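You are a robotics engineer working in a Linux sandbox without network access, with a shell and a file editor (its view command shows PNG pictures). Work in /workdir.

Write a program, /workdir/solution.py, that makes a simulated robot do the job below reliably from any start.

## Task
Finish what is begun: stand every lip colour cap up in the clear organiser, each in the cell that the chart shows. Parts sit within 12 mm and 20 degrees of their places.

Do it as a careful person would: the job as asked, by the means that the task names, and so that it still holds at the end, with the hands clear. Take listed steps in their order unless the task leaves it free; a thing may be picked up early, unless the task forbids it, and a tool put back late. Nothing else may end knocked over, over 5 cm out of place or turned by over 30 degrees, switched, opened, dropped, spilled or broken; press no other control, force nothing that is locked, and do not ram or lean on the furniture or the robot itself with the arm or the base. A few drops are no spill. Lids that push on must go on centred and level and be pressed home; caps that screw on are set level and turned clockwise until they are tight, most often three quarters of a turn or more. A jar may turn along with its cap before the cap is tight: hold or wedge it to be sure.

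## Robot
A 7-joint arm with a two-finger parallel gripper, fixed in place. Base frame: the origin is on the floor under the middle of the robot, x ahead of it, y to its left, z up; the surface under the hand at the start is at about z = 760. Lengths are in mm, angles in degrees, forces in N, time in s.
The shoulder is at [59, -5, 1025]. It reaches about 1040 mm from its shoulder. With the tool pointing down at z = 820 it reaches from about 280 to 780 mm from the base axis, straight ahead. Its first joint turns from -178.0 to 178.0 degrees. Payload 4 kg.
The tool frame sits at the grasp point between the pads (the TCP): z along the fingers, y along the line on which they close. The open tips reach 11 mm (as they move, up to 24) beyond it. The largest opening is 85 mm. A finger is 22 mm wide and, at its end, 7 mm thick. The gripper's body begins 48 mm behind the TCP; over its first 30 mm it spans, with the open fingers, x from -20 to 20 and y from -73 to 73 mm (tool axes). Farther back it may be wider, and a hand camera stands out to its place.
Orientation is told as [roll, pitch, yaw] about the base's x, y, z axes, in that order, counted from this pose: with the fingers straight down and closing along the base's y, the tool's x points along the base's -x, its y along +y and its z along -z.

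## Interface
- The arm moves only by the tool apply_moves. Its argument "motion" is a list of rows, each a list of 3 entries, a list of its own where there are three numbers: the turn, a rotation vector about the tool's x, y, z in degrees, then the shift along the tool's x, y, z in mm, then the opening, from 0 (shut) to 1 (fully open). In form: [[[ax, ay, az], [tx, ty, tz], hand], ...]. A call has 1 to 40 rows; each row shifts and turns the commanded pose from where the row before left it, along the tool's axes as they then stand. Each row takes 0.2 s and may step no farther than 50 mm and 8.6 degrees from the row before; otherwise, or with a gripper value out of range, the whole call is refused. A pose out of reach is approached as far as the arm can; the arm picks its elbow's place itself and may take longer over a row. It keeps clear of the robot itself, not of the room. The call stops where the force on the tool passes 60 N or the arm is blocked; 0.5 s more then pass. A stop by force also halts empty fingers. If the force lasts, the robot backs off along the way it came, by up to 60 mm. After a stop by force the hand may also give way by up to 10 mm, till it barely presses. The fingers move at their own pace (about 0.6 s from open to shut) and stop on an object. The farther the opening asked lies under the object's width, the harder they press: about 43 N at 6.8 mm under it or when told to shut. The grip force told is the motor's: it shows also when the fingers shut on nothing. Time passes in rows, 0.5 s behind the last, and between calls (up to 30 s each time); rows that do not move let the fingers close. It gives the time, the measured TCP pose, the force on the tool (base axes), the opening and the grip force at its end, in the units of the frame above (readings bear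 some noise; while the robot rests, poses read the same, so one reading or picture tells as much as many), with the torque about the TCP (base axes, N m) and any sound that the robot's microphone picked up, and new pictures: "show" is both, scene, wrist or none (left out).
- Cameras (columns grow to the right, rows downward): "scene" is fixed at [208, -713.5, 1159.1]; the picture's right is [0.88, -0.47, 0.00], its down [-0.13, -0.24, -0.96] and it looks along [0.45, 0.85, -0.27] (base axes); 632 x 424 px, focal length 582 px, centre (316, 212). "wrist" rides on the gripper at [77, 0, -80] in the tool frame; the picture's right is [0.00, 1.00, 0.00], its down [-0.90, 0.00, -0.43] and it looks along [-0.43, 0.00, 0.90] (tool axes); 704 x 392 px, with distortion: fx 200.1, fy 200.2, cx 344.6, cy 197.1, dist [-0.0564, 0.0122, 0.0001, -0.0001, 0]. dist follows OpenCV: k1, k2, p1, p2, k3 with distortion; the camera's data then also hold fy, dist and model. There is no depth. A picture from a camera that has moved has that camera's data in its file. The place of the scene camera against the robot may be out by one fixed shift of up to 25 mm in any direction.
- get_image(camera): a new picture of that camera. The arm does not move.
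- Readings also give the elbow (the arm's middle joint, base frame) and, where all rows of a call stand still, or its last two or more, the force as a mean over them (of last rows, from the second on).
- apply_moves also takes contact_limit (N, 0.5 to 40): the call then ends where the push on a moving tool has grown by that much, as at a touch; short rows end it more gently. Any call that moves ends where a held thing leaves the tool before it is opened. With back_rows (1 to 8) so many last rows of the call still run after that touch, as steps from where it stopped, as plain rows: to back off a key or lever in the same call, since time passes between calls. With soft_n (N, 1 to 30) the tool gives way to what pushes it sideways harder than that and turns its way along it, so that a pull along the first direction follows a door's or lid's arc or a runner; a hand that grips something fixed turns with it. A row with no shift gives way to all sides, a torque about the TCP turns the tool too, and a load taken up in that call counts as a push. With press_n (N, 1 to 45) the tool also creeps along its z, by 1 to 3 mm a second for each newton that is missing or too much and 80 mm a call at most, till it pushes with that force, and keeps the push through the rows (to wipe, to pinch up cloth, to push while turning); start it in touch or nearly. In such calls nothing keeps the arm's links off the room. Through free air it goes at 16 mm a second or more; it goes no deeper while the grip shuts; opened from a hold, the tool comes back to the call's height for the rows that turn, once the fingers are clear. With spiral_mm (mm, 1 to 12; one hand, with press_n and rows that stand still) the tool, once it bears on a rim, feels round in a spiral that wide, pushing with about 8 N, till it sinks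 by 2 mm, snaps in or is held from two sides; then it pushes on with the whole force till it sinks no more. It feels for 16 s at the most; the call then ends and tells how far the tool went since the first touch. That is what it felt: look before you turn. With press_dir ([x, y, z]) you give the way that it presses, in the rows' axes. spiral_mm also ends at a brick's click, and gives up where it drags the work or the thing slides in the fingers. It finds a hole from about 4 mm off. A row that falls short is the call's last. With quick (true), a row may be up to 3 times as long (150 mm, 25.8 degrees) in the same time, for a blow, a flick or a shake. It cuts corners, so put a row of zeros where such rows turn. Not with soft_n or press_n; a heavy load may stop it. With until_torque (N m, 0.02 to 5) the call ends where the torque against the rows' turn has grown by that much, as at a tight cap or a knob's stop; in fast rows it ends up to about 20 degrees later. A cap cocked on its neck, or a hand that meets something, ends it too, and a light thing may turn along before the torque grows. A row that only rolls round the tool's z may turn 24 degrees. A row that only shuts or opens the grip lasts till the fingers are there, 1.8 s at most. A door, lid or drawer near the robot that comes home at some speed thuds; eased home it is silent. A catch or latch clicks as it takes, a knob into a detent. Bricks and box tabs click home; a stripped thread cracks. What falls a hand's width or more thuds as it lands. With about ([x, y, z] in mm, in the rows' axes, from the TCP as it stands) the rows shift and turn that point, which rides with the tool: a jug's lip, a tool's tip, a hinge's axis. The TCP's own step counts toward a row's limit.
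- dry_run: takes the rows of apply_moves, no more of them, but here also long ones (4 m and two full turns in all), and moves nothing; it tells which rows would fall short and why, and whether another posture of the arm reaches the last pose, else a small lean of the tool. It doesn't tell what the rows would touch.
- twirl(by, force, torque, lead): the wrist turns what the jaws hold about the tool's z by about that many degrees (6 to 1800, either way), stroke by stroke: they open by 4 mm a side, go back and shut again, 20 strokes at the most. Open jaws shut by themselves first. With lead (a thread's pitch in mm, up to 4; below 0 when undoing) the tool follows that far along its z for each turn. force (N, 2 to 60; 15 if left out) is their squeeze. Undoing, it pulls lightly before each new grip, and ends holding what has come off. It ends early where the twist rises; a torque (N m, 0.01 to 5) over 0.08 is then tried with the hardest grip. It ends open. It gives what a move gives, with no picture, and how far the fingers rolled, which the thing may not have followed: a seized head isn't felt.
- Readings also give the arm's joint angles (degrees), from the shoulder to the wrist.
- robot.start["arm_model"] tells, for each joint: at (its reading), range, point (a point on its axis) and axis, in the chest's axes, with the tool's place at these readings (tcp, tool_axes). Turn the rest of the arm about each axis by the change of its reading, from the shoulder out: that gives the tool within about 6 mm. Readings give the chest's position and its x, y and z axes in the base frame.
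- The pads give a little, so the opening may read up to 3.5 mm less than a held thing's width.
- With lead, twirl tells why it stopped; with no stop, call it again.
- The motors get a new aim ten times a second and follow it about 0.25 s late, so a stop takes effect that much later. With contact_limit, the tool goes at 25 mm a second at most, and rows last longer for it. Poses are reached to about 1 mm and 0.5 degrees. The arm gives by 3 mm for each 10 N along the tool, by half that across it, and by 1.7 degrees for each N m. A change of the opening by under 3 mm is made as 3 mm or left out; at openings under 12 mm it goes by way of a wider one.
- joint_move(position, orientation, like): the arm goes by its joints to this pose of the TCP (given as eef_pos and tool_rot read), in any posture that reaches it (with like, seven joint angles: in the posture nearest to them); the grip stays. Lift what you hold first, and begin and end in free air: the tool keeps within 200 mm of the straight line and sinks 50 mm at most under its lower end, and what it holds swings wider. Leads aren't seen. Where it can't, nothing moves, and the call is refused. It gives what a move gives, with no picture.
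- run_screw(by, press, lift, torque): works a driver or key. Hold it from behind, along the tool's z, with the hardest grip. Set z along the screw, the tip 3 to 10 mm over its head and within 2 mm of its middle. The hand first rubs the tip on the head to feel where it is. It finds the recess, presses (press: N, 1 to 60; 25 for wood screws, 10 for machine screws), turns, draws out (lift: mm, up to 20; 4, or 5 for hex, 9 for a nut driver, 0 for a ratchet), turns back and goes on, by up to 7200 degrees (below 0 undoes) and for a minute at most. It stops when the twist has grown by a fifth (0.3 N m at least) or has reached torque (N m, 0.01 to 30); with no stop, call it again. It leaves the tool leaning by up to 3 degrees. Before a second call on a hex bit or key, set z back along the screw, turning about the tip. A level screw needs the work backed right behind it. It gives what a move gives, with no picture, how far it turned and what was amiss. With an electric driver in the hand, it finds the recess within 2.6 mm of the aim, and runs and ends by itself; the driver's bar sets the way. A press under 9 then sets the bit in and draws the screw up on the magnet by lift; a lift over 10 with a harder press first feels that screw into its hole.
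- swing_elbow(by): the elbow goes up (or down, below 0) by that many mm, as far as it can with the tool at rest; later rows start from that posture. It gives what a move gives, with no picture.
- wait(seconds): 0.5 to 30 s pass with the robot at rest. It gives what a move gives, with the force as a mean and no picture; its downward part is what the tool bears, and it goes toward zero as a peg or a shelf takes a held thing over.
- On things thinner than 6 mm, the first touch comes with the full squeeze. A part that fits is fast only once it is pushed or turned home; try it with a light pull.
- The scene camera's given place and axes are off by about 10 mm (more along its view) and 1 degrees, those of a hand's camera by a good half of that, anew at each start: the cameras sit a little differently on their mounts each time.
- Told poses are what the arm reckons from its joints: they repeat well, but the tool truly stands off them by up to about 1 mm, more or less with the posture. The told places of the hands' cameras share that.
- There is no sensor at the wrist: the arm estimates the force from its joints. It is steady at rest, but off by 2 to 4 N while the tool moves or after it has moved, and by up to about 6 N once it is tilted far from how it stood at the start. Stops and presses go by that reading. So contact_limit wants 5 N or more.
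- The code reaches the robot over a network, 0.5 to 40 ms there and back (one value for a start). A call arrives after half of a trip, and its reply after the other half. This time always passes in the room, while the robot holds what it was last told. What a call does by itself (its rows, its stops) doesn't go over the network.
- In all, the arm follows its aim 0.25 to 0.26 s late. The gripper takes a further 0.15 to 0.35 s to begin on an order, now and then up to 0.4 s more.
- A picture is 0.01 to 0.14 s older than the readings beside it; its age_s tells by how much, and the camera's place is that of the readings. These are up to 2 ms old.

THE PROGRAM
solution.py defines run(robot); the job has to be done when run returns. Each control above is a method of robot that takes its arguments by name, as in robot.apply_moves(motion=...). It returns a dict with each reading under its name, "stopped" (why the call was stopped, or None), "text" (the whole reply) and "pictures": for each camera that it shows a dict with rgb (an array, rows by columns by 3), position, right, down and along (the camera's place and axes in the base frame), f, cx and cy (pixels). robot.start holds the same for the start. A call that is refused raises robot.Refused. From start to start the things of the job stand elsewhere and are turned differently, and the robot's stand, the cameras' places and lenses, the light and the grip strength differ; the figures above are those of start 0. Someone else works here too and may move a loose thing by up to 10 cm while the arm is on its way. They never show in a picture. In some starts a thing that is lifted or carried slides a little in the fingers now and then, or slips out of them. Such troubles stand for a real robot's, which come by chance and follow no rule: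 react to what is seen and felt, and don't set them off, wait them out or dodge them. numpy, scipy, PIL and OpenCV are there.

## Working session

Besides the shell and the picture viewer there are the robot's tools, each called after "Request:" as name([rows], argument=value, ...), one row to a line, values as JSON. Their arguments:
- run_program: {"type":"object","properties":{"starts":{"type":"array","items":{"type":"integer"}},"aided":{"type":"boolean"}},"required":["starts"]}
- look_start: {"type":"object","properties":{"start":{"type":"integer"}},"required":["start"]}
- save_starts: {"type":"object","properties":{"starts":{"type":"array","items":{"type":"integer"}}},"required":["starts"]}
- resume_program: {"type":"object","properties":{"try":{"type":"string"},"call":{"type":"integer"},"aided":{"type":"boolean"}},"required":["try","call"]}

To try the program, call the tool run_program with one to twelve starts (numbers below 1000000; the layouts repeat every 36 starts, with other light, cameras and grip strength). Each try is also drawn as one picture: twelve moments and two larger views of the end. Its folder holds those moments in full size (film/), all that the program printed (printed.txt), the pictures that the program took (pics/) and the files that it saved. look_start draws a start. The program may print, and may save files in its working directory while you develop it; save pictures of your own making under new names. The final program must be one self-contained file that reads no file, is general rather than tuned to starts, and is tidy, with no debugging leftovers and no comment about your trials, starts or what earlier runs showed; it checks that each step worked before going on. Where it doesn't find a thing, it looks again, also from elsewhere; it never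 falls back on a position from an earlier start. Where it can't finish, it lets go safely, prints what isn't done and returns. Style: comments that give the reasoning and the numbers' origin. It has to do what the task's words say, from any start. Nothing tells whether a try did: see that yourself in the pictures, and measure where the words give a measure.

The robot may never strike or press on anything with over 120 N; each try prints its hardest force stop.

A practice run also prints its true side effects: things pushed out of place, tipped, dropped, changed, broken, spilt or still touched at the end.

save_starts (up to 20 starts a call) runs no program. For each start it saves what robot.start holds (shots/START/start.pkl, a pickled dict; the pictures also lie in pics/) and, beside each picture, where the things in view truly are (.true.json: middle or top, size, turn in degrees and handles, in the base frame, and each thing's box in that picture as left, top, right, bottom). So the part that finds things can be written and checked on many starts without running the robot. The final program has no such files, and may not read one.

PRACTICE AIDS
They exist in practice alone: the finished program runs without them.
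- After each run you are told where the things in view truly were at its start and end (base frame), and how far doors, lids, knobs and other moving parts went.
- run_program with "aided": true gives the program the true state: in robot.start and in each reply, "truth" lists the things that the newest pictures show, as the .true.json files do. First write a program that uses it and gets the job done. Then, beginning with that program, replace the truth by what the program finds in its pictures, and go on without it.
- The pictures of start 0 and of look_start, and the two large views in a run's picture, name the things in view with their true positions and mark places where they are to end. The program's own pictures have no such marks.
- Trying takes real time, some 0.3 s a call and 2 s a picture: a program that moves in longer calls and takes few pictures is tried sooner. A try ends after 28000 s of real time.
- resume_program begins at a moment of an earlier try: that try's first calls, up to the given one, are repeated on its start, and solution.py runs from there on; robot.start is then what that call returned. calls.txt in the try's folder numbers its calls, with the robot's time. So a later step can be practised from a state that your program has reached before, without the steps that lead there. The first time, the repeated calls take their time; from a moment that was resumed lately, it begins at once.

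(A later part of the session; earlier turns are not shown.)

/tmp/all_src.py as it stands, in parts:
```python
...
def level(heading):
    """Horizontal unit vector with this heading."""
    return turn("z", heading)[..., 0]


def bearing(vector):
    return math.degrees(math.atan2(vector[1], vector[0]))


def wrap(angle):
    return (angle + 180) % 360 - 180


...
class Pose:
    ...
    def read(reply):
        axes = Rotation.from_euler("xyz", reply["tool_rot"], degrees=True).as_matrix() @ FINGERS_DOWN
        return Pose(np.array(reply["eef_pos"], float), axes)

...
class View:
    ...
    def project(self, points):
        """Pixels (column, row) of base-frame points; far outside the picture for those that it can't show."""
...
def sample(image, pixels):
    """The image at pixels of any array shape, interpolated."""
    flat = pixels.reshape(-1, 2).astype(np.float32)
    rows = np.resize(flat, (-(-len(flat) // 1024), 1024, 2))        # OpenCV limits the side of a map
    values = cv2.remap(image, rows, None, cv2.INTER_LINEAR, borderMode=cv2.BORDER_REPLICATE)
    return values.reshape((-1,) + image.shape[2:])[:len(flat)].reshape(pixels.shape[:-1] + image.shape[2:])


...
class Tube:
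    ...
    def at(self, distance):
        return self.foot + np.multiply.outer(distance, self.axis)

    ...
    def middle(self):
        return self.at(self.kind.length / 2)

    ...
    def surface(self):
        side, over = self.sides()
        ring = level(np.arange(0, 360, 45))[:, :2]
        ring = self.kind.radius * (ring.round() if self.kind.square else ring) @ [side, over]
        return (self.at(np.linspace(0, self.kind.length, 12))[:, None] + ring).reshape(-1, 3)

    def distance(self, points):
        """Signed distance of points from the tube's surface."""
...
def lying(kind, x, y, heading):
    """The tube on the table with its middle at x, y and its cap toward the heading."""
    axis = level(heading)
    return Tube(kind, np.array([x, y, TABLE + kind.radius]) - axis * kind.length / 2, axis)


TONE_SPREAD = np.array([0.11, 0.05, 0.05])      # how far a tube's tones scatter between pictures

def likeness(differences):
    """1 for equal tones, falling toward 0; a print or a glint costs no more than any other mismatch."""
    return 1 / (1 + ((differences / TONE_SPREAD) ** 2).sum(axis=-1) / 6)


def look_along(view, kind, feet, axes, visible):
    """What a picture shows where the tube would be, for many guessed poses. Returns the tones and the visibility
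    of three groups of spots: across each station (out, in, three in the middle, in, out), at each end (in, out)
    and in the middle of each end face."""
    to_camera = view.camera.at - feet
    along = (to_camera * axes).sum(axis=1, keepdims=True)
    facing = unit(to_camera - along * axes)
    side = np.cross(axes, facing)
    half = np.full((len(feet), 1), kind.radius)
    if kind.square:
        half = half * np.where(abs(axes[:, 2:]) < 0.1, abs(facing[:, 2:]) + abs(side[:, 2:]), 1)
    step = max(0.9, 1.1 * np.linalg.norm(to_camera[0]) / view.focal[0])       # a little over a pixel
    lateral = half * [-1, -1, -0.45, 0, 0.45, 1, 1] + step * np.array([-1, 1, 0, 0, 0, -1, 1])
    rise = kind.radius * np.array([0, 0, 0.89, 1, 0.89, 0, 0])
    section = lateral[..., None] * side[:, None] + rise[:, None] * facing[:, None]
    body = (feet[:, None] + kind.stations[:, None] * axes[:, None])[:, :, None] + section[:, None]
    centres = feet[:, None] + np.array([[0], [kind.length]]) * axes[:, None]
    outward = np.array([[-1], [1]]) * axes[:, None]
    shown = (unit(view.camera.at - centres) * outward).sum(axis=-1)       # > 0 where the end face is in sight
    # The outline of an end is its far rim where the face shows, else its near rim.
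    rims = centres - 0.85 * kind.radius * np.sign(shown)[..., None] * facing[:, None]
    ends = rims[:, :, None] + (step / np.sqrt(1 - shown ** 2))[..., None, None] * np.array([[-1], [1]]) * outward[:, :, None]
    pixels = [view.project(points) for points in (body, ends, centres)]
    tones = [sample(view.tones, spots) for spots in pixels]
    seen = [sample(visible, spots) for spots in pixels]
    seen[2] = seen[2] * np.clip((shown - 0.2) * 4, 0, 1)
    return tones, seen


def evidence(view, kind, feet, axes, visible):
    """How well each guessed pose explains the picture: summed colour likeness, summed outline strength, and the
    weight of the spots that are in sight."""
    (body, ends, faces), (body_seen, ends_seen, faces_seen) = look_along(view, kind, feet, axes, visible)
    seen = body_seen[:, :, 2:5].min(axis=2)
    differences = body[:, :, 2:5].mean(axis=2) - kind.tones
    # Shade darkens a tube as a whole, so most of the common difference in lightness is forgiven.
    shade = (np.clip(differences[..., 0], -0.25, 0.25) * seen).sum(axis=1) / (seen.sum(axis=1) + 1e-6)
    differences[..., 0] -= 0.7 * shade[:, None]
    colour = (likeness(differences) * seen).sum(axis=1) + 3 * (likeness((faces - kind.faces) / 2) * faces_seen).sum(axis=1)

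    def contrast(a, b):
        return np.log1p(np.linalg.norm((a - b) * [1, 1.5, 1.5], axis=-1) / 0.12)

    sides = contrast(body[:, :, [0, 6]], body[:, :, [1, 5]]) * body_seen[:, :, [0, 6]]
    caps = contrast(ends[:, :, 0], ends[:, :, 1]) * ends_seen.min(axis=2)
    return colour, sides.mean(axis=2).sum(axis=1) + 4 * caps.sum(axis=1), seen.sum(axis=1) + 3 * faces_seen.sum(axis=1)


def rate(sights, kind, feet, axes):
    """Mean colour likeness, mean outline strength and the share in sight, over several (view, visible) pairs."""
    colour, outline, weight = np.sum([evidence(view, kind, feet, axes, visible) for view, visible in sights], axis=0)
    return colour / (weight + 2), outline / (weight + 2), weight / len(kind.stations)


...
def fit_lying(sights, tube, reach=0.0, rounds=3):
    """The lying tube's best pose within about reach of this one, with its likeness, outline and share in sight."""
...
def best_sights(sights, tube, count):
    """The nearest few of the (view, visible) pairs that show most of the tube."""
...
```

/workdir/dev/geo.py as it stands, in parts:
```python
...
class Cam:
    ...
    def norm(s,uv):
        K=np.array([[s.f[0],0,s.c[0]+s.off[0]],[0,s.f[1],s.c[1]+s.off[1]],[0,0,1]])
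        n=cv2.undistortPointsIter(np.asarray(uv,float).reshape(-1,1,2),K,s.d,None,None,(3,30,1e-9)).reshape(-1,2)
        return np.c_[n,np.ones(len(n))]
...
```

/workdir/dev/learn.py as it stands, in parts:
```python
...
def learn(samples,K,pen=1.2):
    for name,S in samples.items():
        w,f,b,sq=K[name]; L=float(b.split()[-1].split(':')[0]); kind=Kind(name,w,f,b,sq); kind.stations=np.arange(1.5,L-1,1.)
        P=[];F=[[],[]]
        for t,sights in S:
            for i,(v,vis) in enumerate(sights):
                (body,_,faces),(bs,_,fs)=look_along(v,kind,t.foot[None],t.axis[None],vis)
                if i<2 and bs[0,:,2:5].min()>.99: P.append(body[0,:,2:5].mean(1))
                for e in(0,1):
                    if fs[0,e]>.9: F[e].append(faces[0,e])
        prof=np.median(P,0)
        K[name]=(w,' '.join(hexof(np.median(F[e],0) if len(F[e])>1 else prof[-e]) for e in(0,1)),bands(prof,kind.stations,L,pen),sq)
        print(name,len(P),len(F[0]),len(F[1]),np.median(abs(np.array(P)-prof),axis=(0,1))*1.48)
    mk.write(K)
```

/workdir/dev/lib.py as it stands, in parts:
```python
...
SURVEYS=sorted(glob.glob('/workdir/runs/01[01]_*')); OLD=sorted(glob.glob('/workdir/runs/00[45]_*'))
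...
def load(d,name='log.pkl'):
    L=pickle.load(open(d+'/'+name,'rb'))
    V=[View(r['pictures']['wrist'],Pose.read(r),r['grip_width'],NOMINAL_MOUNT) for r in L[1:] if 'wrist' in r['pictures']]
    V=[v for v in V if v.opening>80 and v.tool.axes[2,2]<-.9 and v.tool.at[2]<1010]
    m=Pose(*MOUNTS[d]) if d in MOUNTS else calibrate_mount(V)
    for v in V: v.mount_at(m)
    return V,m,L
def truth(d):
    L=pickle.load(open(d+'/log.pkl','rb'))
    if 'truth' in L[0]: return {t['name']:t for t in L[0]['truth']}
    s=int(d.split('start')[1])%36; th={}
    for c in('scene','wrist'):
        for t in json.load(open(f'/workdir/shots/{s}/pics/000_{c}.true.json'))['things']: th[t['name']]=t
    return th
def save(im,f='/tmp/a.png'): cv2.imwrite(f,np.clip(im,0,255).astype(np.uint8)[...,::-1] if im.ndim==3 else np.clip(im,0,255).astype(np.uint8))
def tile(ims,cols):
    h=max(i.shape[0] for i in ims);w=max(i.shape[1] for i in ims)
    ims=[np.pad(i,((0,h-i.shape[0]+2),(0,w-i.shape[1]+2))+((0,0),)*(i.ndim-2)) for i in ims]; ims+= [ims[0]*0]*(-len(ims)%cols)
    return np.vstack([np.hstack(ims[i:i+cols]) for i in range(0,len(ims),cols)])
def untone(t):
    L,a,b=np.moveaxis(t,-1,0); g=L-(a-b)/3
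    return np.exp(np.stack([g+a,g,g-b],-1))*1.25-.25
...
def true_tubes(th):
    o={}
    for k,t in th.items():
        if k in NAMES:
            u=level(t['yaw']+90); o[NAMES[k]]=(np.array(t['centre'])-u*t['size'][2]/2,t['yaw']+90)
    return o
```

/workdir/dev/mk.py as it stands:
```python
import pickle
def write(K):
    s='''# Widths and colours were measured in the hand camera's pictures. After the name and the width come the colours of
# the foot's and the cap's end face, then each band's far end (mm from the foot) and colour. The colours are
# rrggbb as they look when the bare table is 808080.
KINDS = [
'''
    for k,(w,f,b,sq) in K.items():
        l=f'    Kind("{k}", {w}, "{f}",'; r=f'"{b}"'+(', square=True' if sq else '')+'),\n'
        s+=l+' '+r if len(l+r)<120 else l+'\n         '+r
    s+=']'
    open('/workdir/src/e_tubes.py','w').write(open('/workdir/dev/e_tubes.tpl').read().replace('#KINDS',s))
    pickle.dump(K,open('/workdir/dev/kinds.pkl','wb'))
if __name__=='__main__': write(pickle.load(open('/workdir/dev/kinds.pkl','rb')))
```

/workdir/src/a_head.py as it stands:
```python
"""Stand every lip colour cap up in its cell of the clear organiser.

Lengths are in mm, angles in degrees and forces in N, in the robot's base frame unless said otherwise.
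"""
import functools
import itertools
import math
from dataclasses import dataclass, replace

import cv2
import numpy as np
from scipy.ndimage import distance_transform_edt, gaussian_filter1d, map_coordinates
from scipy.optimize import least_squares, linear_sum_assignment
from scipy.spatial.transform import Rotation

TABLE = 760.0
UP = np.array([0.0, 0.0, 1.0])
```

View /tmp/a.png

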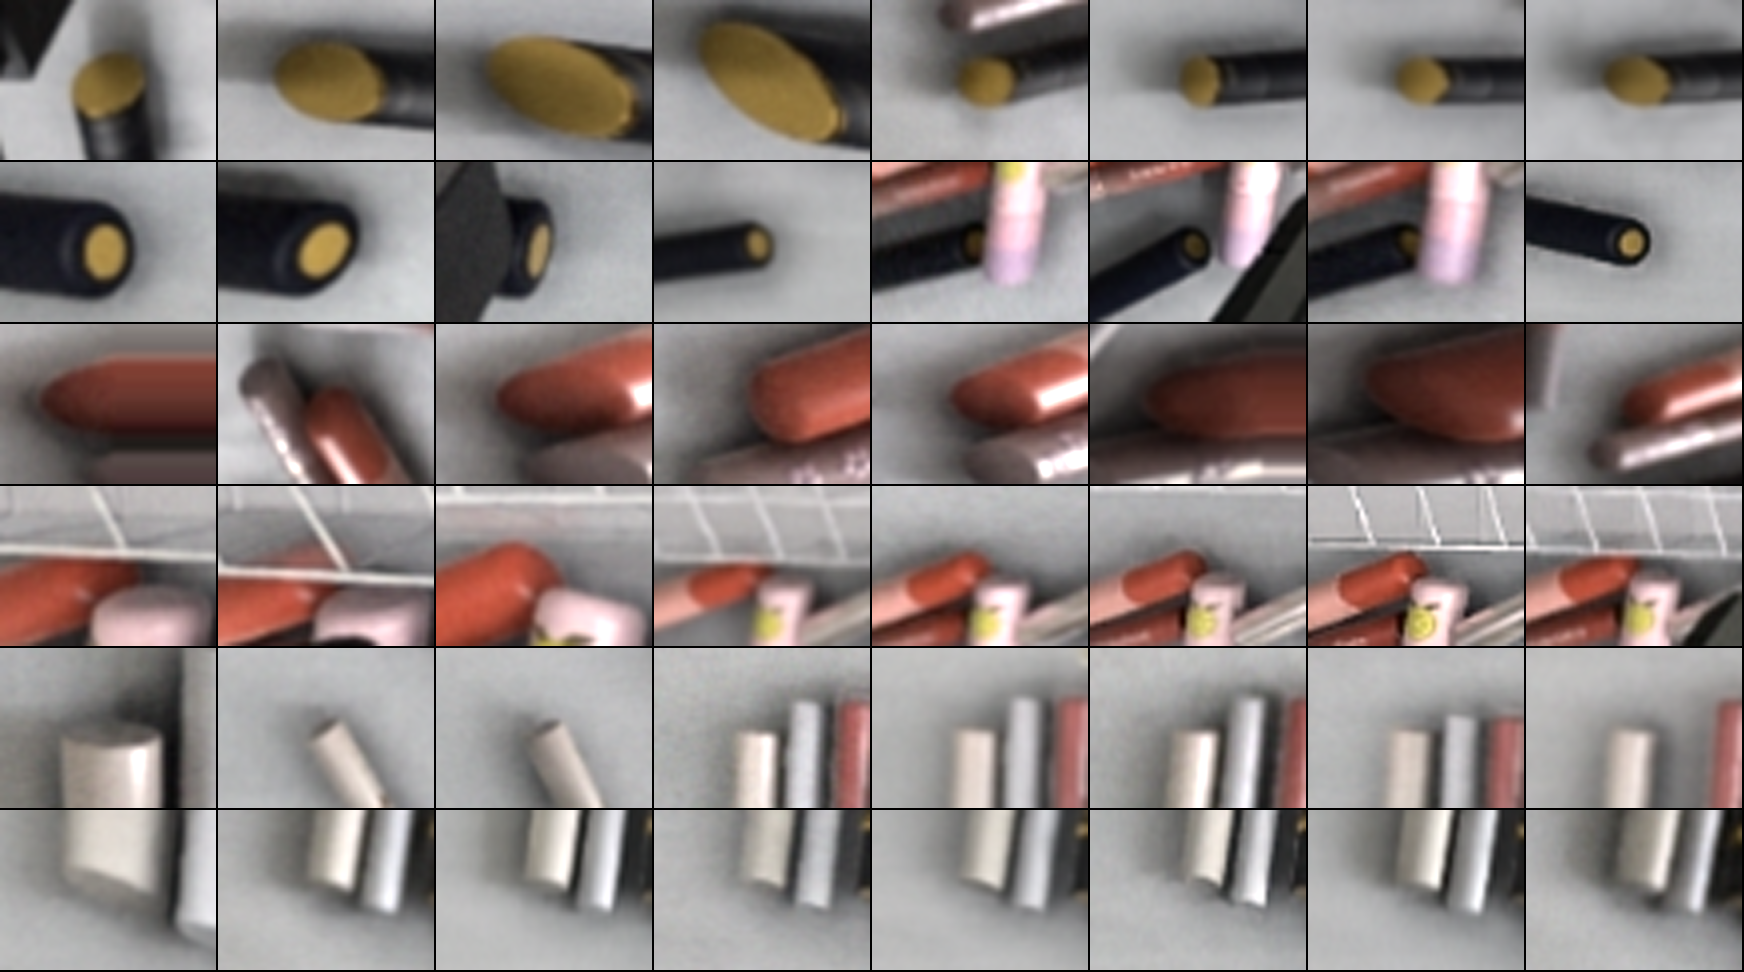

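```bash
cd /workdir; python - <<'E'
s=open('dev/e_tubes.tpl').read()
s=s.replace("[0.11, 0.05, 0.05]","[0.11, 0.035, 0.035]")
s=s.replace("    and in the middle of each end face.","    and on each end face (two near its rim, where the black lipstick's ends differ).")
s=s.replace("""    pixels = [view.project(points) for points in (body, ends, centres)]
""","""    faces = centres[:, :, None] + np.array([[-0.7], [0.7]]) * kind.radius * side[:, None, None]
    pixels = [view.project(points) for points in (body, ends, faces)]
""")
s=s.replace("""    seen[2] = seen[2] * np.clip((shown - 0.2) * 4, 0, 1)
""","""    seen[2] = seen[2] * np.clip((shown - 0.25) * 4, 0, 1)[..., None]
""")
s=s.replace("""    colour = (likeness(differences) * seen).sum(axis=1) + 3 * (likeness((faces - kind.faces) / 2) * faces_seen).sum(axis=1)
""","""    colour = (likeness(differences) * seen).sum(axis=1)
    colour += (likeness((faces - kind.faces[:, None]) / 2) * faces_seen).sum(axis=(1, 2))
""")
s=s.replace("seen.sum(axis=1) + 3 * faces_seen.sum(axis=1)","seen.sum(axis=1) + faces_seen.sum(axis=(1, 2))")
s+='''

# ---------------------------------------------------------------- finding the lip colours on the table

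MAP_CORNER, MAP_CELL, MAP_SHAPE = np.array([300.0, -480.0]), 1.5, (460, 760)       # x to 990, y to 660


def map_points(height):
    cells = np.stack(np.indices(MAP_SHAPE), axis=-1)
    return np.concatenate([MAP_CORNER + MAP_CELL * cells, np.full(MAP_SHAPE + (1,), height)], axis=-1)


def map_pixels(points):
    return ((points[..., :2] - MAP_CORNER) / MAP_CELL)[..., ::-1]


def mosaic(sights):
    """Tones from above at the height of a lying tube: in each cell the median of the three nearest pictures, so
    that what stands higher, and thus elsewhere in each picture, fades."""
    points = map_points(TABLE + 10)
    tones, distances = [], []
    for view, visible in sights:
        pixels = view.project(points)
        tones.append(sample(view.tones, pixels))
        distances.append(np.linalg.norm(points - view.camera.at, axis=-1) + 1e4 * (sample(visible, pixels) < 0.99))
    order = np.argsort(distances, axis=0)[:3]
    distances = np.take_along_axis(np.array(distances), order, axis=0)
    tones = np.take_along_axis(np.array(tones), order[..., None], axis=0)
    tones = np.where((distances > 1.6 * distances[0])[..., None], tones[0], tones)
    return np.median(tones, axis=0) * (distances[0] < 1e4)[..., None]


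def guesses_for(kinds, tones, count):
    """For each kind the most promising lying poses, from a sweep of its colours over the mosaic."""
    tones = cv2.GaussianBlur(tones, (0, 0), 1.0)
    slopes = np.stack(np.gradient(tones * np.float32([1, 1.5, 1.5]), axis=(0, 1)), axis=-1)
    busy = cv2.blur(np.linalg.norm(slopes, axis=(2, 3)), (9, 9)) > 0.022
    busy[1::2] = busy[:, 1::2] = busy[:45] = busy[-45:] = busy[:, :45] = busy[:, -45:] = False
    cells = np.flatnonzero(busy)
    stations = np.arange(-60, 61, 3.0)
    spans = np.array([abs(stations) < kind.length / 2 - 1.5 for kind in kinds] * 2, np.float32)
    spans /= spans.sum(axis=1, keepdims=True)
    wanted = np.array([[np.interp(sign * stations + kind.length / 2, kind.stations, channel) for channel in kind.tones.T]
                       for sign in (1, -1) for kind in kinds], np.float32).transpose(0, 2, 1) / TONE_SPREAD
    scaled = (tones / TONE_SPREAD).astype(np.float32).reshape(-1, 3)
    best = np.full((len(cells), len(kinds)), -np.inf)
    best_heading = np.zeros(best.shape)
    for heading in range(0, 180, 5):
        axis, side = level(heading)[:2], level(heading + 90)[:2]

        def line(offset):
            return cells[:, None] + ((stations[:, None] * axis + offset * side) / MAP_CELL).round().astype(int) @ [MAP_SHAPE[1], 1]

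        found = scaled[line(0)]
        misfit = (found ** 2).sum(axis=2) @ spans.T + ((wanted ** 2).sum(axis=2) * spans).sum(axis=1)
        misfit -= 2 * found.reshape(len(cells), -1) @ (wanted * spans[..., None]).reshape(len(spans), -1).T.astype(np.float32)
        edges = np.log1p(np.linalg.norm(slopes @ side.astype(np.float32), axis=2) / 0.04).ravel()
        outline = np.minimum(edges[line(-7.5)] @ spans.T, edges[line(7.5)] @ spans.T)
        scores = 1 / (1 + misfit / 6) + 0.35 * outline
        for flip, score in zip((0, 180), np.split(scores, 2, axis=1)):
            best_heading[score > best] = heading + flip
            best = np.maximum(best, score)
    places = map_points(0).reshape(-1, 3)[cells, :2]
    guesses = []
    for kind, score, headings in zip(kinds, best.T, best_heading.T):
        for _ in range(count):
            i = score.argmax()
            guesses.append(lying(kind, *places[i], headings[i]))
            score[np.linalg.norm(places - places[i], axis=1) < 12] = -np.inf
    return guesses


def either_way(sights, tube, reach=0.0):
    """The better fit of the tube as it is and end for end."""
    fits = [fit_lying(sights, guess, reach) for guess in (tube, Tube(tube.kind, tube.top, -tube.axis))]
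    return max(fits, key=lambda fit: fit[1] + 0.35 * fit[2])


def find_tubes(sights, kinds):
    """The set of lying tubes, one of each kind at most and none in another, that explains the pictures best."""
    options, worths = [], []
    for guess in guesses_for(kinds, mosaic(sights), 6):
        near = best_sights(sights, guess, 3)
        tube, colour, outline, share = fit_lying(near, guess, rounds=1)
        if colour > 0.5:
            tube, colour, outline, share = either_way(near, tube)
        worth = colour + 0.35 * min(outline, 0.9) - 0.75
        if worth > 0 and share > 0.8:
            options.append(tube)
            worths.append(worth * tube.kind.length)
    if not options:
        return []
    cores = np.array([tube.at(np.linspace(6, tube.kind.length - 6, 15)) for tube in options])
    clash = np.array([tube.distance(cores).min(axis=1) < 1 for tube in options])
    clash |= np.array([[a.kind is b.kind for a in options] for b in options])
    pairs = np.eye(len(options))[np.argwhere(np.triu(clash | clash.T, 1))].sum(axis=1)
    chosen = milp(-np.array(worths), integrality=1, bounds=(0, 1), constraints=(pairs, 0, 1) if len(pairs) else None).x
    #DBG
    return [tube for tube, taken in zip(options, chosen) if taken > 0.5]
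'''
open('dev/e_tubes.tpl','w').write(s)
s=open('src/a_head.py').read().replace("linear_sum_assignment","milp"); open('src/a_head.py','w').write(s)
s=open('dev/learn.py').read().replace("if fs[0,e]>.9: F[e].append(faces[0,e])","if fs[0,e].min()>.9: F[e].append(faces[0,e].mean(0))"); open('dev/learn.py','w').write(s)
E
python dev/mk.py
cat > dev/evalfind.py <<'E'
exec(open('/workdir/dev/lib.py').read())
out={}
for d in (OLD+SURVEYS)[int(sys.argv[1])::int(sys.argv[2])]:
    V,m,L=load(d); T=true_tubes(truth(d)); sights=[(v,v.open_sky) for v in V]; t0=time.time()
    F=find_tubes(sights,KINDS); msg=''; E=[]; lo=(9,'');mg=(9,'')
    for t in F:
        near=best_sights(sights,t,3); c,o,s=[x[0] for x in rate(near,t.kind,t.foot[None],t.axis[None])]; lo=min(lo,(round(float(c),2),t.kind.name))
        r=fit_lying(near,Tube(t.kind,t.top,-t.axis)); mg=min(mg,(round(float(c+.35*o-r[1]-.35*r[2]),3),t.kind.name))
        if t.kind.name in T:
            f,h=T[t.kind.name]; mid=f+level(h)*t.kind.length/2; e=[(t.middle-mid)@level(h),(t.middle-mid)@level(h+90),wrap(bearing(t.axis)-h)]
            if np.abs(e).max()>3: msg+=f' {t.kind.name} {np.array(e)}'
            else: E.append(e)
    print(d[14:],len(F),'%.1fs'%(time.time()-t0),np.sqrt(np.mean(np.square(E),0)),lo,mg,[k.name for k in KINDS if k not in [t.kind for t in F]],msg,flush=True)
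    out[d]=[(t.kind.name,t.foot,t.axis) for t in F]
pickle.dump(out,open(f'/workdir/dev/found{sys.argv[1]}.pkl','wb'))
E
export OMP_NUM_THREADS=1 OPENBLAS_NUM_THREADS=1; (python dev/evalfind.py 0 2 > /tmp/o0 & python dev/evalfind.py 1 2 > /tmp/o1; wait); cat /tmp/o0 /tmp/o1
```

```text
004_start0 19 10.3s [0.36 0.7  0.47] (0.83, 'short, black cap') (0.042, 'black lipstick') [] 
005_start1 19 11.1s [0.59 0.54 0.6 ] (0.8, 'long, black cap') (0.077, 'slim white, crusted') []  short, black cap [-0.04 -3.13  0.  ] red, silver cap [-0.27  3.05  4.5 ]
005_start19 19 10.4s [0.84 1.07 1.09] (0.77, 'short, black cap') (0.066, 'slim white, crusted') [] 
005_start26 19 9.8s [0.44 0.85 1.08] (0.53, 'brown, gold cap') (0.048, 'cream, crusted') []  cream, crusted [-197.42 -348.8    96.  ]
010_start13 19 10.3s [0.63 1.24 0.9 ] (0.74, 'brown, gold cap') (0.025, 'black lipstick') []  cream, crusted [-191.08 -343.11   98.  ]
011_start43 19 11.2s [0.91 1.38 0.56] (0.67, 'brown, gold cap') (0.068, 'slim white, crusted') []  short, black cap [-0.71  2.68  6.5 ] red, silver cap [-1.08  4.02  4.  ] peach, lemon [-1.25 -3.31 -1.5 ]
011_start50 19 10.4s [0.44 0.57 0.8 ] (0.8, 'long, black cap') (0.057, 'slim white, crusted') [] 
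011_start64 19 9.9s [0.5  0.98 0.88] (0.73, 'brown, gold cap') (0.07, 'black lipstick') [] 
011_start69 19 10.4s [0.97 0.51 0.78] (0.73, 'short, black cap') (0.009, 'cream, crusted') []  short, black cap [-1.16 -3.57  0.  ] cream, crusted [-421.8    -6.02   60.  ]
011_start72 19 9.7s [0.66 1.23 1.02] (0.75, 'short, black cap') (0.027, 'black lipstick') [] 
004_start4 19 10.1s [0.82 0.81 0.79] (0.74, 'short, black cap') (0.063, 'slim white, crusted') [] 
005_start18 19 10.5s [0.52 0.98 1.  ] (0.76, 'brown, gold cap') (0.057, 'slim white, crusted') [] 
005_start20 19 10.8s [0.39 0.95 0.67] (0.81, 'long, black cap') (0.074, 'slim white, crusted') [] 
005_start6 19 10.5s [0.49 0.56 0.44] (0.78, 'square pink lipstick') (0.01, 'long, all pink') []  long, all pink [ 277.45  691.66 -113.  ]
011_start38 19 10.3s [0.54 0.76 0.76] (0.79, 'short, black cap') (0.034, 'cream, crusted') []  cream, crusted [-187.03 -276.66   99.  ]
011_start47 19 10.7s [0.41 1.02 0.8 ] (0.78, 'short, black cap') (0.072, 'slim white, crusted') [] 
011_start51 19 9.9s [0.89 1.03 0.63] (0.73, 'dark red, grey cap') (0.07, 'slim white, crusted') [] 
011_start66 19 9.4s [1.03 1.14 0.89] (0.72, 'brown, gold cap') (0.068, 'slim white, crusted') [] 
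011_start70 19 9.3s [0.34 0.73 0.6 ] (0.69, 'brown, gold cap') (0.041, 'cream, crusted') []  cream, crusted [-173.33 -409.63  100.  ]
```

```bash
cd /workdir; cat > /tmp/t.py <<'E'
exec(open('/workdir/dev/lib.py').read())
KD={k.name:k for k in KINDS}; F={**pickle.load(open('dev/found0.pkl','rb')),**pickle.load(open('dev/found1.pkl','rb'))}; S={}; ims=[]
for d in F:
    V,m,L=load(d); T=true_tubes(truth(d)); sights=[(v,v.open_sky) for v in V]
    for n,f,a in F[d]:
        t=Tube(KD[n],f,a); near=best_sights(sights,t,3); r=[x[0] for x in rate(near,t.kind,f[None],a[None])]
        e=np.linalg.norm(t.middle[:2]-(T[n][0]+level(T[n][1])*t.kind.length/2)[:2]) if n in T else 0
        if e>2.9:
            tt=Tube(KD[n],np.r_[T[n][0][:2],f[2]],level(T[n][1])); r2=[x[0] for x in rate(best_sights(sights,tt,3),t.kind,tt.foot[None],tt.axis[None])]
            print(d[14:],n,t.middle,np.array(r),np.array(r2))
            for v,_ in near[:2]:
                c=v.project(t.middle); im=cv2.resize(cv2.getRectSubPix((untone(v.tones)*190).astype(np.float32),(90,80),tuple(c)),None,fx=3,fy=3,interpolation=cv2.INTER_CUBIC)
                cv2.polylines(im,[cv2.convexHull(((v.project(t.surface())-c)*3+[134.5,119.5]).astype(np.int32))],True,(0,255,0)); ims.append(im)
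        else: S.setdefault(n,[]).append(r)
for n in S: print(n,np.min(S[n],0),np.median(S[n],0))
save(tile(ims,6))
E
python /tmp/t.py
```

```text
005_start1 short, black cap [706.54 179.05 768.  ] [0.82 1.51 3.01] [0.78 1.18 3.01]
005_start1 red, silver cap [677.09 -50.98 767.5 ] [0.89 1.17 3.  ] [0.91 1.37 3.  ]
005_start26 cream, crusted [916.75 547.12 768.  ] [0.91 1.55 1.1 ] [0.93 1.81 3.  ]
010_start13 cream, crusted [909.6 592.5 768. ] [0.91 1.26 1.05] [0.95 1.67 3.  ]
011_start43 red, silver cap [ 626.53 -152.12  767.5 ] [0.86 1.15 3.01] [0.87 1.3  3.01]
011_start43 peach, lemon [ 709.26 -244.6   769.  ] [0.91 1.28 3.02] [0.79 1.09 3.02]
011_start64 short, black cap [657.1   78.79 768.  ] [0.75 1.56 3.  ] [0.75 1.4  3.  ]
011_start69 short, black cap [657.71 179.35 768.  ] [0.73 1.58 3.  ] [0.75 1.21 3.  ]
011_start69 cream, crusted [898. 430. 768.] [0.87 1.41 2.09] [0.94 1.04 3.  ]
005_start6 long, all pink [888.64 600.5  768.  ] [0.79 1.12 1.04] [0.74 1.11 3.  ]
011_start38 cream, crusted [895.2 527.5 768. ] [0.85 1.61 1.38] [0.96 1.59 3.  ]
011_start70 cream, crusted [902.47 510.97 768.  ] [0.88 1.25 1.36] [0.95 1.79 3.  ]
square beige [0.88 0.97 3.  ] [0.94 1.18 3.01]
slim white, crusted [0.93 1.26 2.93] [0.96 1.95 3.  ]
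long, all pink [0.77 1.18 3.  ] [0.89 1.23 3.01]
short, black cap [0.74 1.35 2.82] [0.79 1.63 3.  ]
long, black cap [0.76 1.29 3.  ] [0.81 1.47 3.  ]
dark red, grey cap [0.73 1.12 3.  ] [0.82 1.33 3.  ]
mauve, pink cap [0.84 1.27 3.  ] [0.9  1.45 3.  ]
cream, crusted [0.94 1.31 3.  ] [0.95 1.68 3.  ]
red, silver cap [0.81 1.29 2.89] [0.88 1.44 3.  ]
all purple [0.91 1.   2.71] [0.94 1.15 3.  ]
coral and pink [0.8  1.73 2.87] [0.89 1.89 3.  ]
flowers on the cap [0.81 1.28 2.91] [0.89 1.46 3.  ]
red stripes [0.82 1.39 2.84] [0.87 1.58 3.  ]
black lipstick [0.81 1.7  3.  ] [0.88 2.18 3.01]
pale pink, lemon [0.86 1.49 2.99] [0.89 1.65 3.  ]
lilac cap, no lemon [0.87 1.08 2.76] [0.91 1.44 3.01]
peach, lemon [0.83 1.38 3.  ] [0.87 1.49 3.02]
square pink lipstick [0.78 1.05 3.  ] [0.87 1.35 3.01]
brown, gold cap [0.53 1.49 2.88] [0.81 1.75 3.01]
```

View /tmp/a.png

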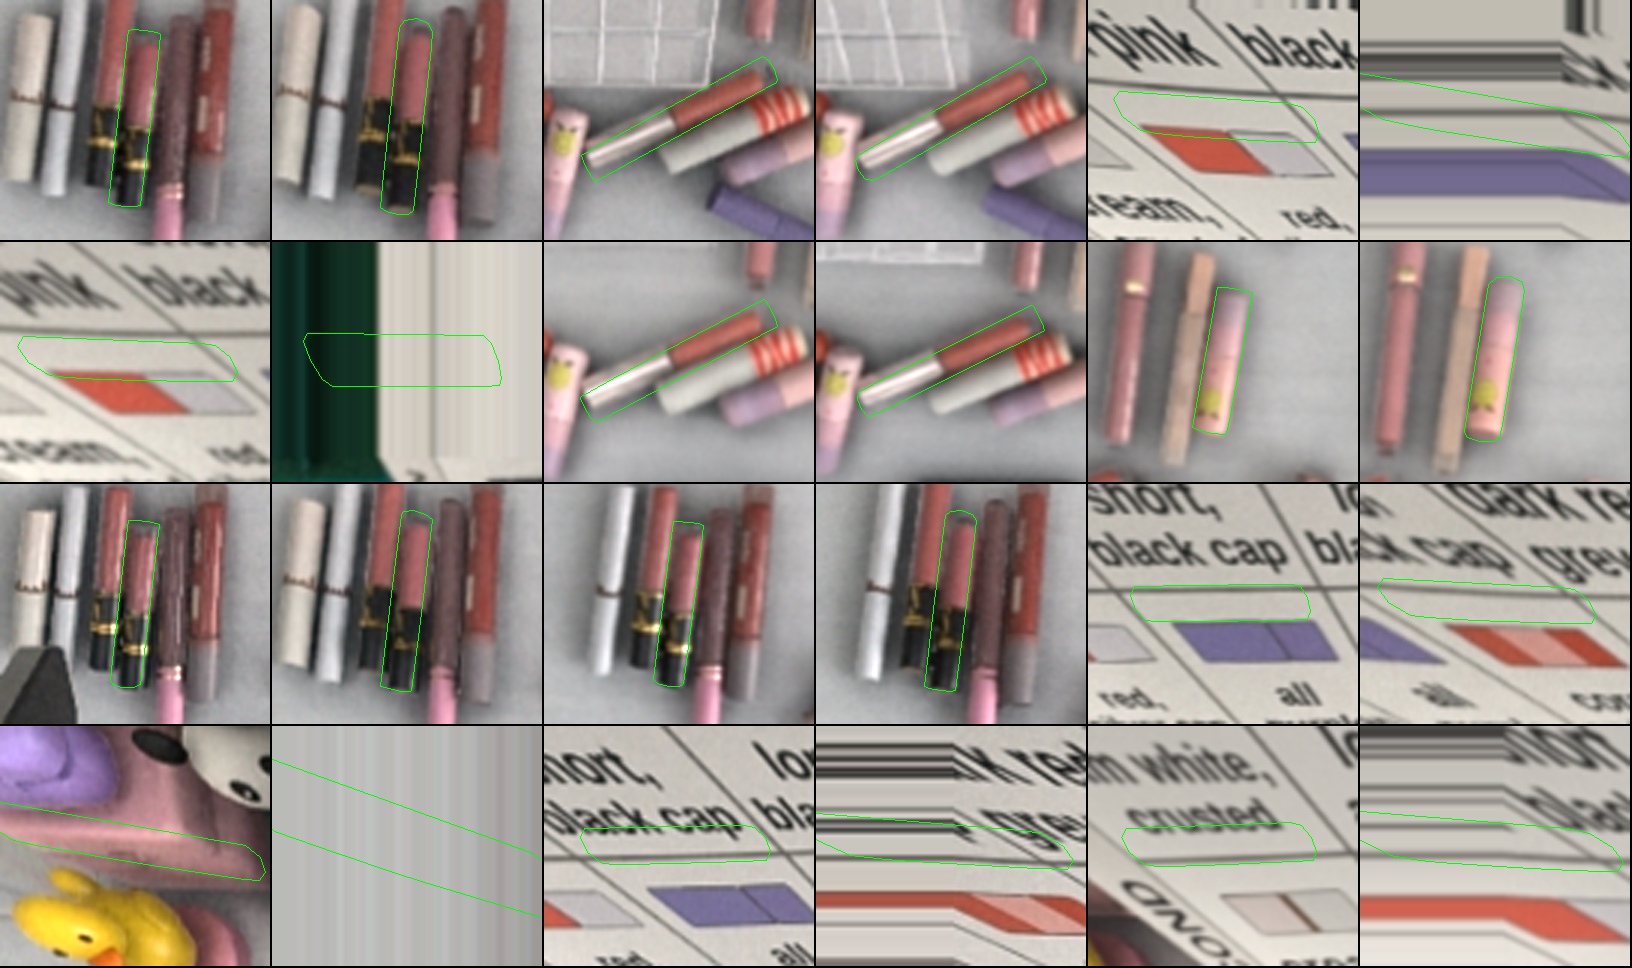

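```bash
cd /workdir; ls; ls src dev runs; wc -l src/*; cat src/a_head.py src/b_geometry.py src/c_hand.py
```

```text
dev
mont.py
pics
runs
shots
solution.py
src
start0
tab.py
dev:
ba.py
cache.py
corr.pkl
e_tubes.tpl
evalfind.py
exp_base.py
fing.pkl
fing.py
found0.pkl
found1.pkl
geo.py
kinds.pkl
learn.py
lib.py
mk.py
mounts.pkl
org.pkl
orgfit.py
survey_main.py
th19.pkl

runs:
003_start1
004_start0
004_start4
005_start1
005_start18
005_start19
005_start20
005_start26
005_start6
006_start19
007_start19
008_start19
009_start13
010_start13
011_start38
011_start43
011_start47
011_start50
011_start51
011_start64
011_start66
011_start69
011_start70
011_start72

src:
a_head.py
b_geometry.py
c_hand.py
d_camera.py
e_tubes.py
   17 src/a_head.py
  114 src/b_geometry.py
   57 src/c_hand.py
  156 src/d_camera.py
  304 src/e_tubes.py
  648 total
"""Stand every lip colour cap up in its cell of the clear organiser.

Lengths are in mm, angles in degrees and forces in N, in the robot's base frame unless said otherwise.
"""
import functools
import itertools
import math
from dataclasses import dataclass, replace

import cv2
import numpy as np
from scipy.ndimage import distance_transform_edt, gaussian_filter1d, map_coordinates
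from scipy.optimize import least_squares, milp
from scipy.spatial.transform import Rotation

TABLE = 760.0
UP = np.array([0.0, 0.0, 1.0])
# ---------------------------------------------------------------- poses and the arm

FINGERS_DOWN = np.diag([-1.0, 1.0, -1.0])       # the tool's axes at roll, pitch, yaw = 0
UPPER_ARM, FOREARM, WRIST_TO_TCP = 420.8, 314.4, 309.5      # distances between the points of the arm's model
JOINT_LIMITS = np.array([175, 126, 175, 145, 175, 117, 175])


def turn(axis, degrees):
    """Rotation matrix (or a stack of them) about 'x', 'y' or 'z'."""
    angle = np.radians(degrees)
    i = "xyz".index(axis)
    j, k = (i + 1) % 3, (i + 2) % 3
    matrix = np.zeros(np.shape(angle) + (3, 3))
    matrix[..., i, i] = 1
    matrix[..., j, j] = matrix[..., k, k] = np.cos(angle)
    matrix[..., k, j] = np.sin(angle)
    matrix[..., j, k] = -np.sin(angle)
    return matrix


def level(heading):
    """Horizontal unit vector with this heading."""
    return turn("z", heading)[..., 0]


def bearing(vector):
    return math.degrees(math.atan2(vector[1], vector[0]))


def wrap(angle):
    return (angle + 180) % 360 - 180


def unit(vector):
    return vector / np.linalg.norm(vector, axis=-1, keepdims=True)


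def attitude(yaw, pitch=0.0, roll=0.0):
    """Tool axes: at yaw 0 the camera is on the robot's side, pitch > 0 swings the fingers toward the camera's
    side, and roll leans the hand about the level line between the pads."""
    return turn("z", yaw) @ turn("x", roll) @ turn("y", pitch) @ FINGERS_DOWN


@dataclass
class Pose:
    at: np.ndarray
    axes: np.ndarray

    @staticmethod
    def read(reply):
        axes = Rotation.from_euler("xyz", reply["tool_rot"], degrees=True).as_matrix() @ FINGERS_DOWN
        return Pose(np.array(reply["eef_pos"], float), axes)

    def to_base(self, points):
        return points @ self.axes.T + self.at

    def to_own(self, points):
        return (points - self.at) @ self.axes

    def moved(self, shift):
        return Pose(self.at + shift, self.axes)


class Arm:
    """Shoulder, elbow and wrist as ideal ball, hinge and ball. That is true to about 2 degrees: enough to choose
    a posture, which the robot then solves exactly."""

    def __init__(self, start):
        points = np.array(start["arm_model"]["point"])
        self.shoulder = np.array(start["chest position"]) + [points[0, 0], points[0, 1], points[1, 2]]

    def forward(self, joints):
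        """The tool's pose, the elbow and the wrist at these joint angles."""
        upper = turn("z", joints[0]) @ turn("y", joints[1])
        lower = upper @ turn("z", -joints[2]) @ turn("y", joints[3])
        tool = lower @ turn("z", -joints[4]) @ turn("y", joints[5]) @ turn("z", 180 - joints[6])
        elbow = self.shoulder + UPPER_ARM * upper[:, 2]
        wrist = elbow + FOREARM * lower[:, 2]
        return Pose(wrist + WRIST_TO_TCP * tool[:, 2], tool), elbow, wrist

    def posture(self, pose, near=None):
        """(joint angles, awkwardness) of the plainest elbow-up posture at this pose; None where there is none
        that leaves the joints 6 degrees of play."""
        reach = pose.at - WRIST_TO_TCP * pose.axes[:, 2] - self.shoulder
        span = np.linalg.norm(reach)
        if not 265 < span < 722:        # the elbow bends from 139 down to 22 degrees
            return None
        along = reach / span
        top = unit(UP - along * along[2])
        swivel = np.arange(-40, 41, 4.0)
        out = np.outer(np.cos(np.radians(swivel)), top) + np.outer(np.sin(np.radians(swivel)), np.cross(along, top))
        ahead = (UPPER_ARM ** 2 - FOREARM ** 2 + span ** 2) / (2 * span)
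        elbow = ahead * along + math.sqrt(UPPER_ARM ** 2 - ahead ** 2) * out
        side = np.where(elbow[:, :2] @ reach[:2] < 0, -1, 1)        # the upper arm may lean backward
        j1 = np.degrees(np.arctan2(side * elbow[:, 1], side * elbow[:, 0]))
        j2 = side * np.degrees(np.arccos(elbow[:, 2] / UPPER_ARM))
        upper = turn("z", j1) @ turn("y", j2)
        forearm = np.einsum("nji,nj->ni", upper, (reach - elbow) / FOREARM)
        j3 = -np.degrees(np.arctan2(forearm[:, 1], forearm[:, 0]))
        j4 = np.degrees(np.arccos(forearm[:, 2]))
        rest = (upper @ turn("z", -j3) @ turn("y", j4)).transpose(0, 2, 1) @ pose.axes
        options = []
        for flip in (1, -1):
            j5 = -np.degrees(np.arctan2(flip * rest[:, 1, 2], flip * rest[:, 0, 2]))
            j6 = flip * np.degrees(np.arccos(np.clip(rest[:, 2, 2], -1, 1)))
            j7 = wrap(180 - np.degrees(np.arctan2(flip * rest[:, 2, 1], -flip * rest[:, 2, 0])))
            options.append(np.stack([j1, j2, j3, j4, j5, j6, j7], axis=1))
        options = np.concatenate(options)
        play = (JOINT_LIMITS - abs(options))[:, [0, 1, 2, 4, 5, 6]].min(axis=1)
        cost = (np.tile(swivel, 2) / 25) ** 2 + (options[:, 4] / 90) ** 2 + (np.maximum(0, 25 - play) / 12) ** 2
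        cost[play < 6] = np.inf
        travel = 0 if near is None else abs(options - near).max(axis=1) / 150
        best = np.argmin(cost + travel)
        return (options[best], cost[best]) if np.isfinite(cost[best]) else None
# ---------------------------------------------------------------- the shape of the hand

PAD_HALF_WIDTH, PAD_THICKNESS = 11.0, 7.5


def tip_reach(opening):
    """How far the finger tips reach beyond the TCP: each finger swings on a 57.5 mm link, so 10.5 mm when open
    and 24 mm when nearly shut."""
    return math.sqrt(57.5 ** 2 - (opening / 2 - 5.7) ** 2) - 33.6


def prism(outline, half_width, spacing):
    """Points on the walls of a body with this (y, z) outline that spans x = +-half_width."""
    outline = np.array(outline, float)
    rim = np.concatenate([np.linspace(a, b, max(1, round(np.linalg.norm(b - a) / spacing)), endpoint=False)
                          for a, b in zip(outline, np.roll(outline, -1, axis=0))])
    layers = np.linspace(-half_width, half_width, max(3, round(2 * half_width / spacing) + 1))
    return np.array([[x, y, z] for x in layers for y, z in rim])


def link(a, b, radius):
    """Outline of a bar with round ends between two pivots."""
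    arc = radius * level(bearing(b - a) + np.linspace(-90, 90, 5))[:, :2]
    return np.concatenate([b + arc, a - arc])


@functools.lru_cache(maxsize=None)
def finger_parts(opening):
    """Surface points (tool frame) of each convex part of both fingers at this whole opening, pads first.
    The linkage was measured in the hand camera's pictures."""
    y, z = opening / 2, tip_reach(opening)
    knuckle_root, driver_root = np.array([13.2, -78.0]), np.array([30.6, -84.0])
    knuckle = np.array([y + 7.5, z - 44.5])
    heel = knuckle + [18.0, -6.5]
    driver = driver_root + 31.7 * level(bearing(knuckle - knuckle_root) - 56.7)[:2]
    back = y + PAD_THICKNESS
    half = [prism([[y, z], [back, z], [back, z - 37.5], [y, z - 37.5]], PAD_HALF_WIDTH, 3.7),
            prism([[back, z - 6], [y + 11, z - 8], [y + 13.4, z - 15], [y + 13.4, z - 41], [back, z - 41]], 6.7, 5),
            prism(link(knuckle, heel, 6), 6.7, 7), prism(link(heel, driver, 6), 12, 8),
            prism(link(driver_root, driver, 7), 12, 12), prism(link(knuckle_root, knuckle, 6.5), 19.5, 10)]
    return [part * [1, side, 1] for part in half for side in (1, -1)]


def drum(radius, front, back):
    return np.array([radius * level(a) + z * UP for a in range(0, 360, 20) for z in np.arange(front, back, -15)])


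PALM = prism([[-14, -48.5], [14, -48.5], [38, -72], [38, -90], [-38, -90], [-38, -72]], 20, 10)
# The gripper's base, the arm's last link, the plug opposite the camera, and the camera on its bracket.
HAND_BODY = np.concatenate([
    PALM, drum(39, -82, -140), drum(48, -140, -350),
    prism([[-16, -98], [16, -98], [16, -145], [-16, -145]], 12.5, 12) + [-42.5, 0, 0],
    prism([[-26, -70], [26, -70], [26, -135], [-26, -135]], 28, 14) + [85, 0, 0]])


def hand_points(opening):
    return np.concatenate(finger_parts(round(opening)) + [HAND_BODY])
```

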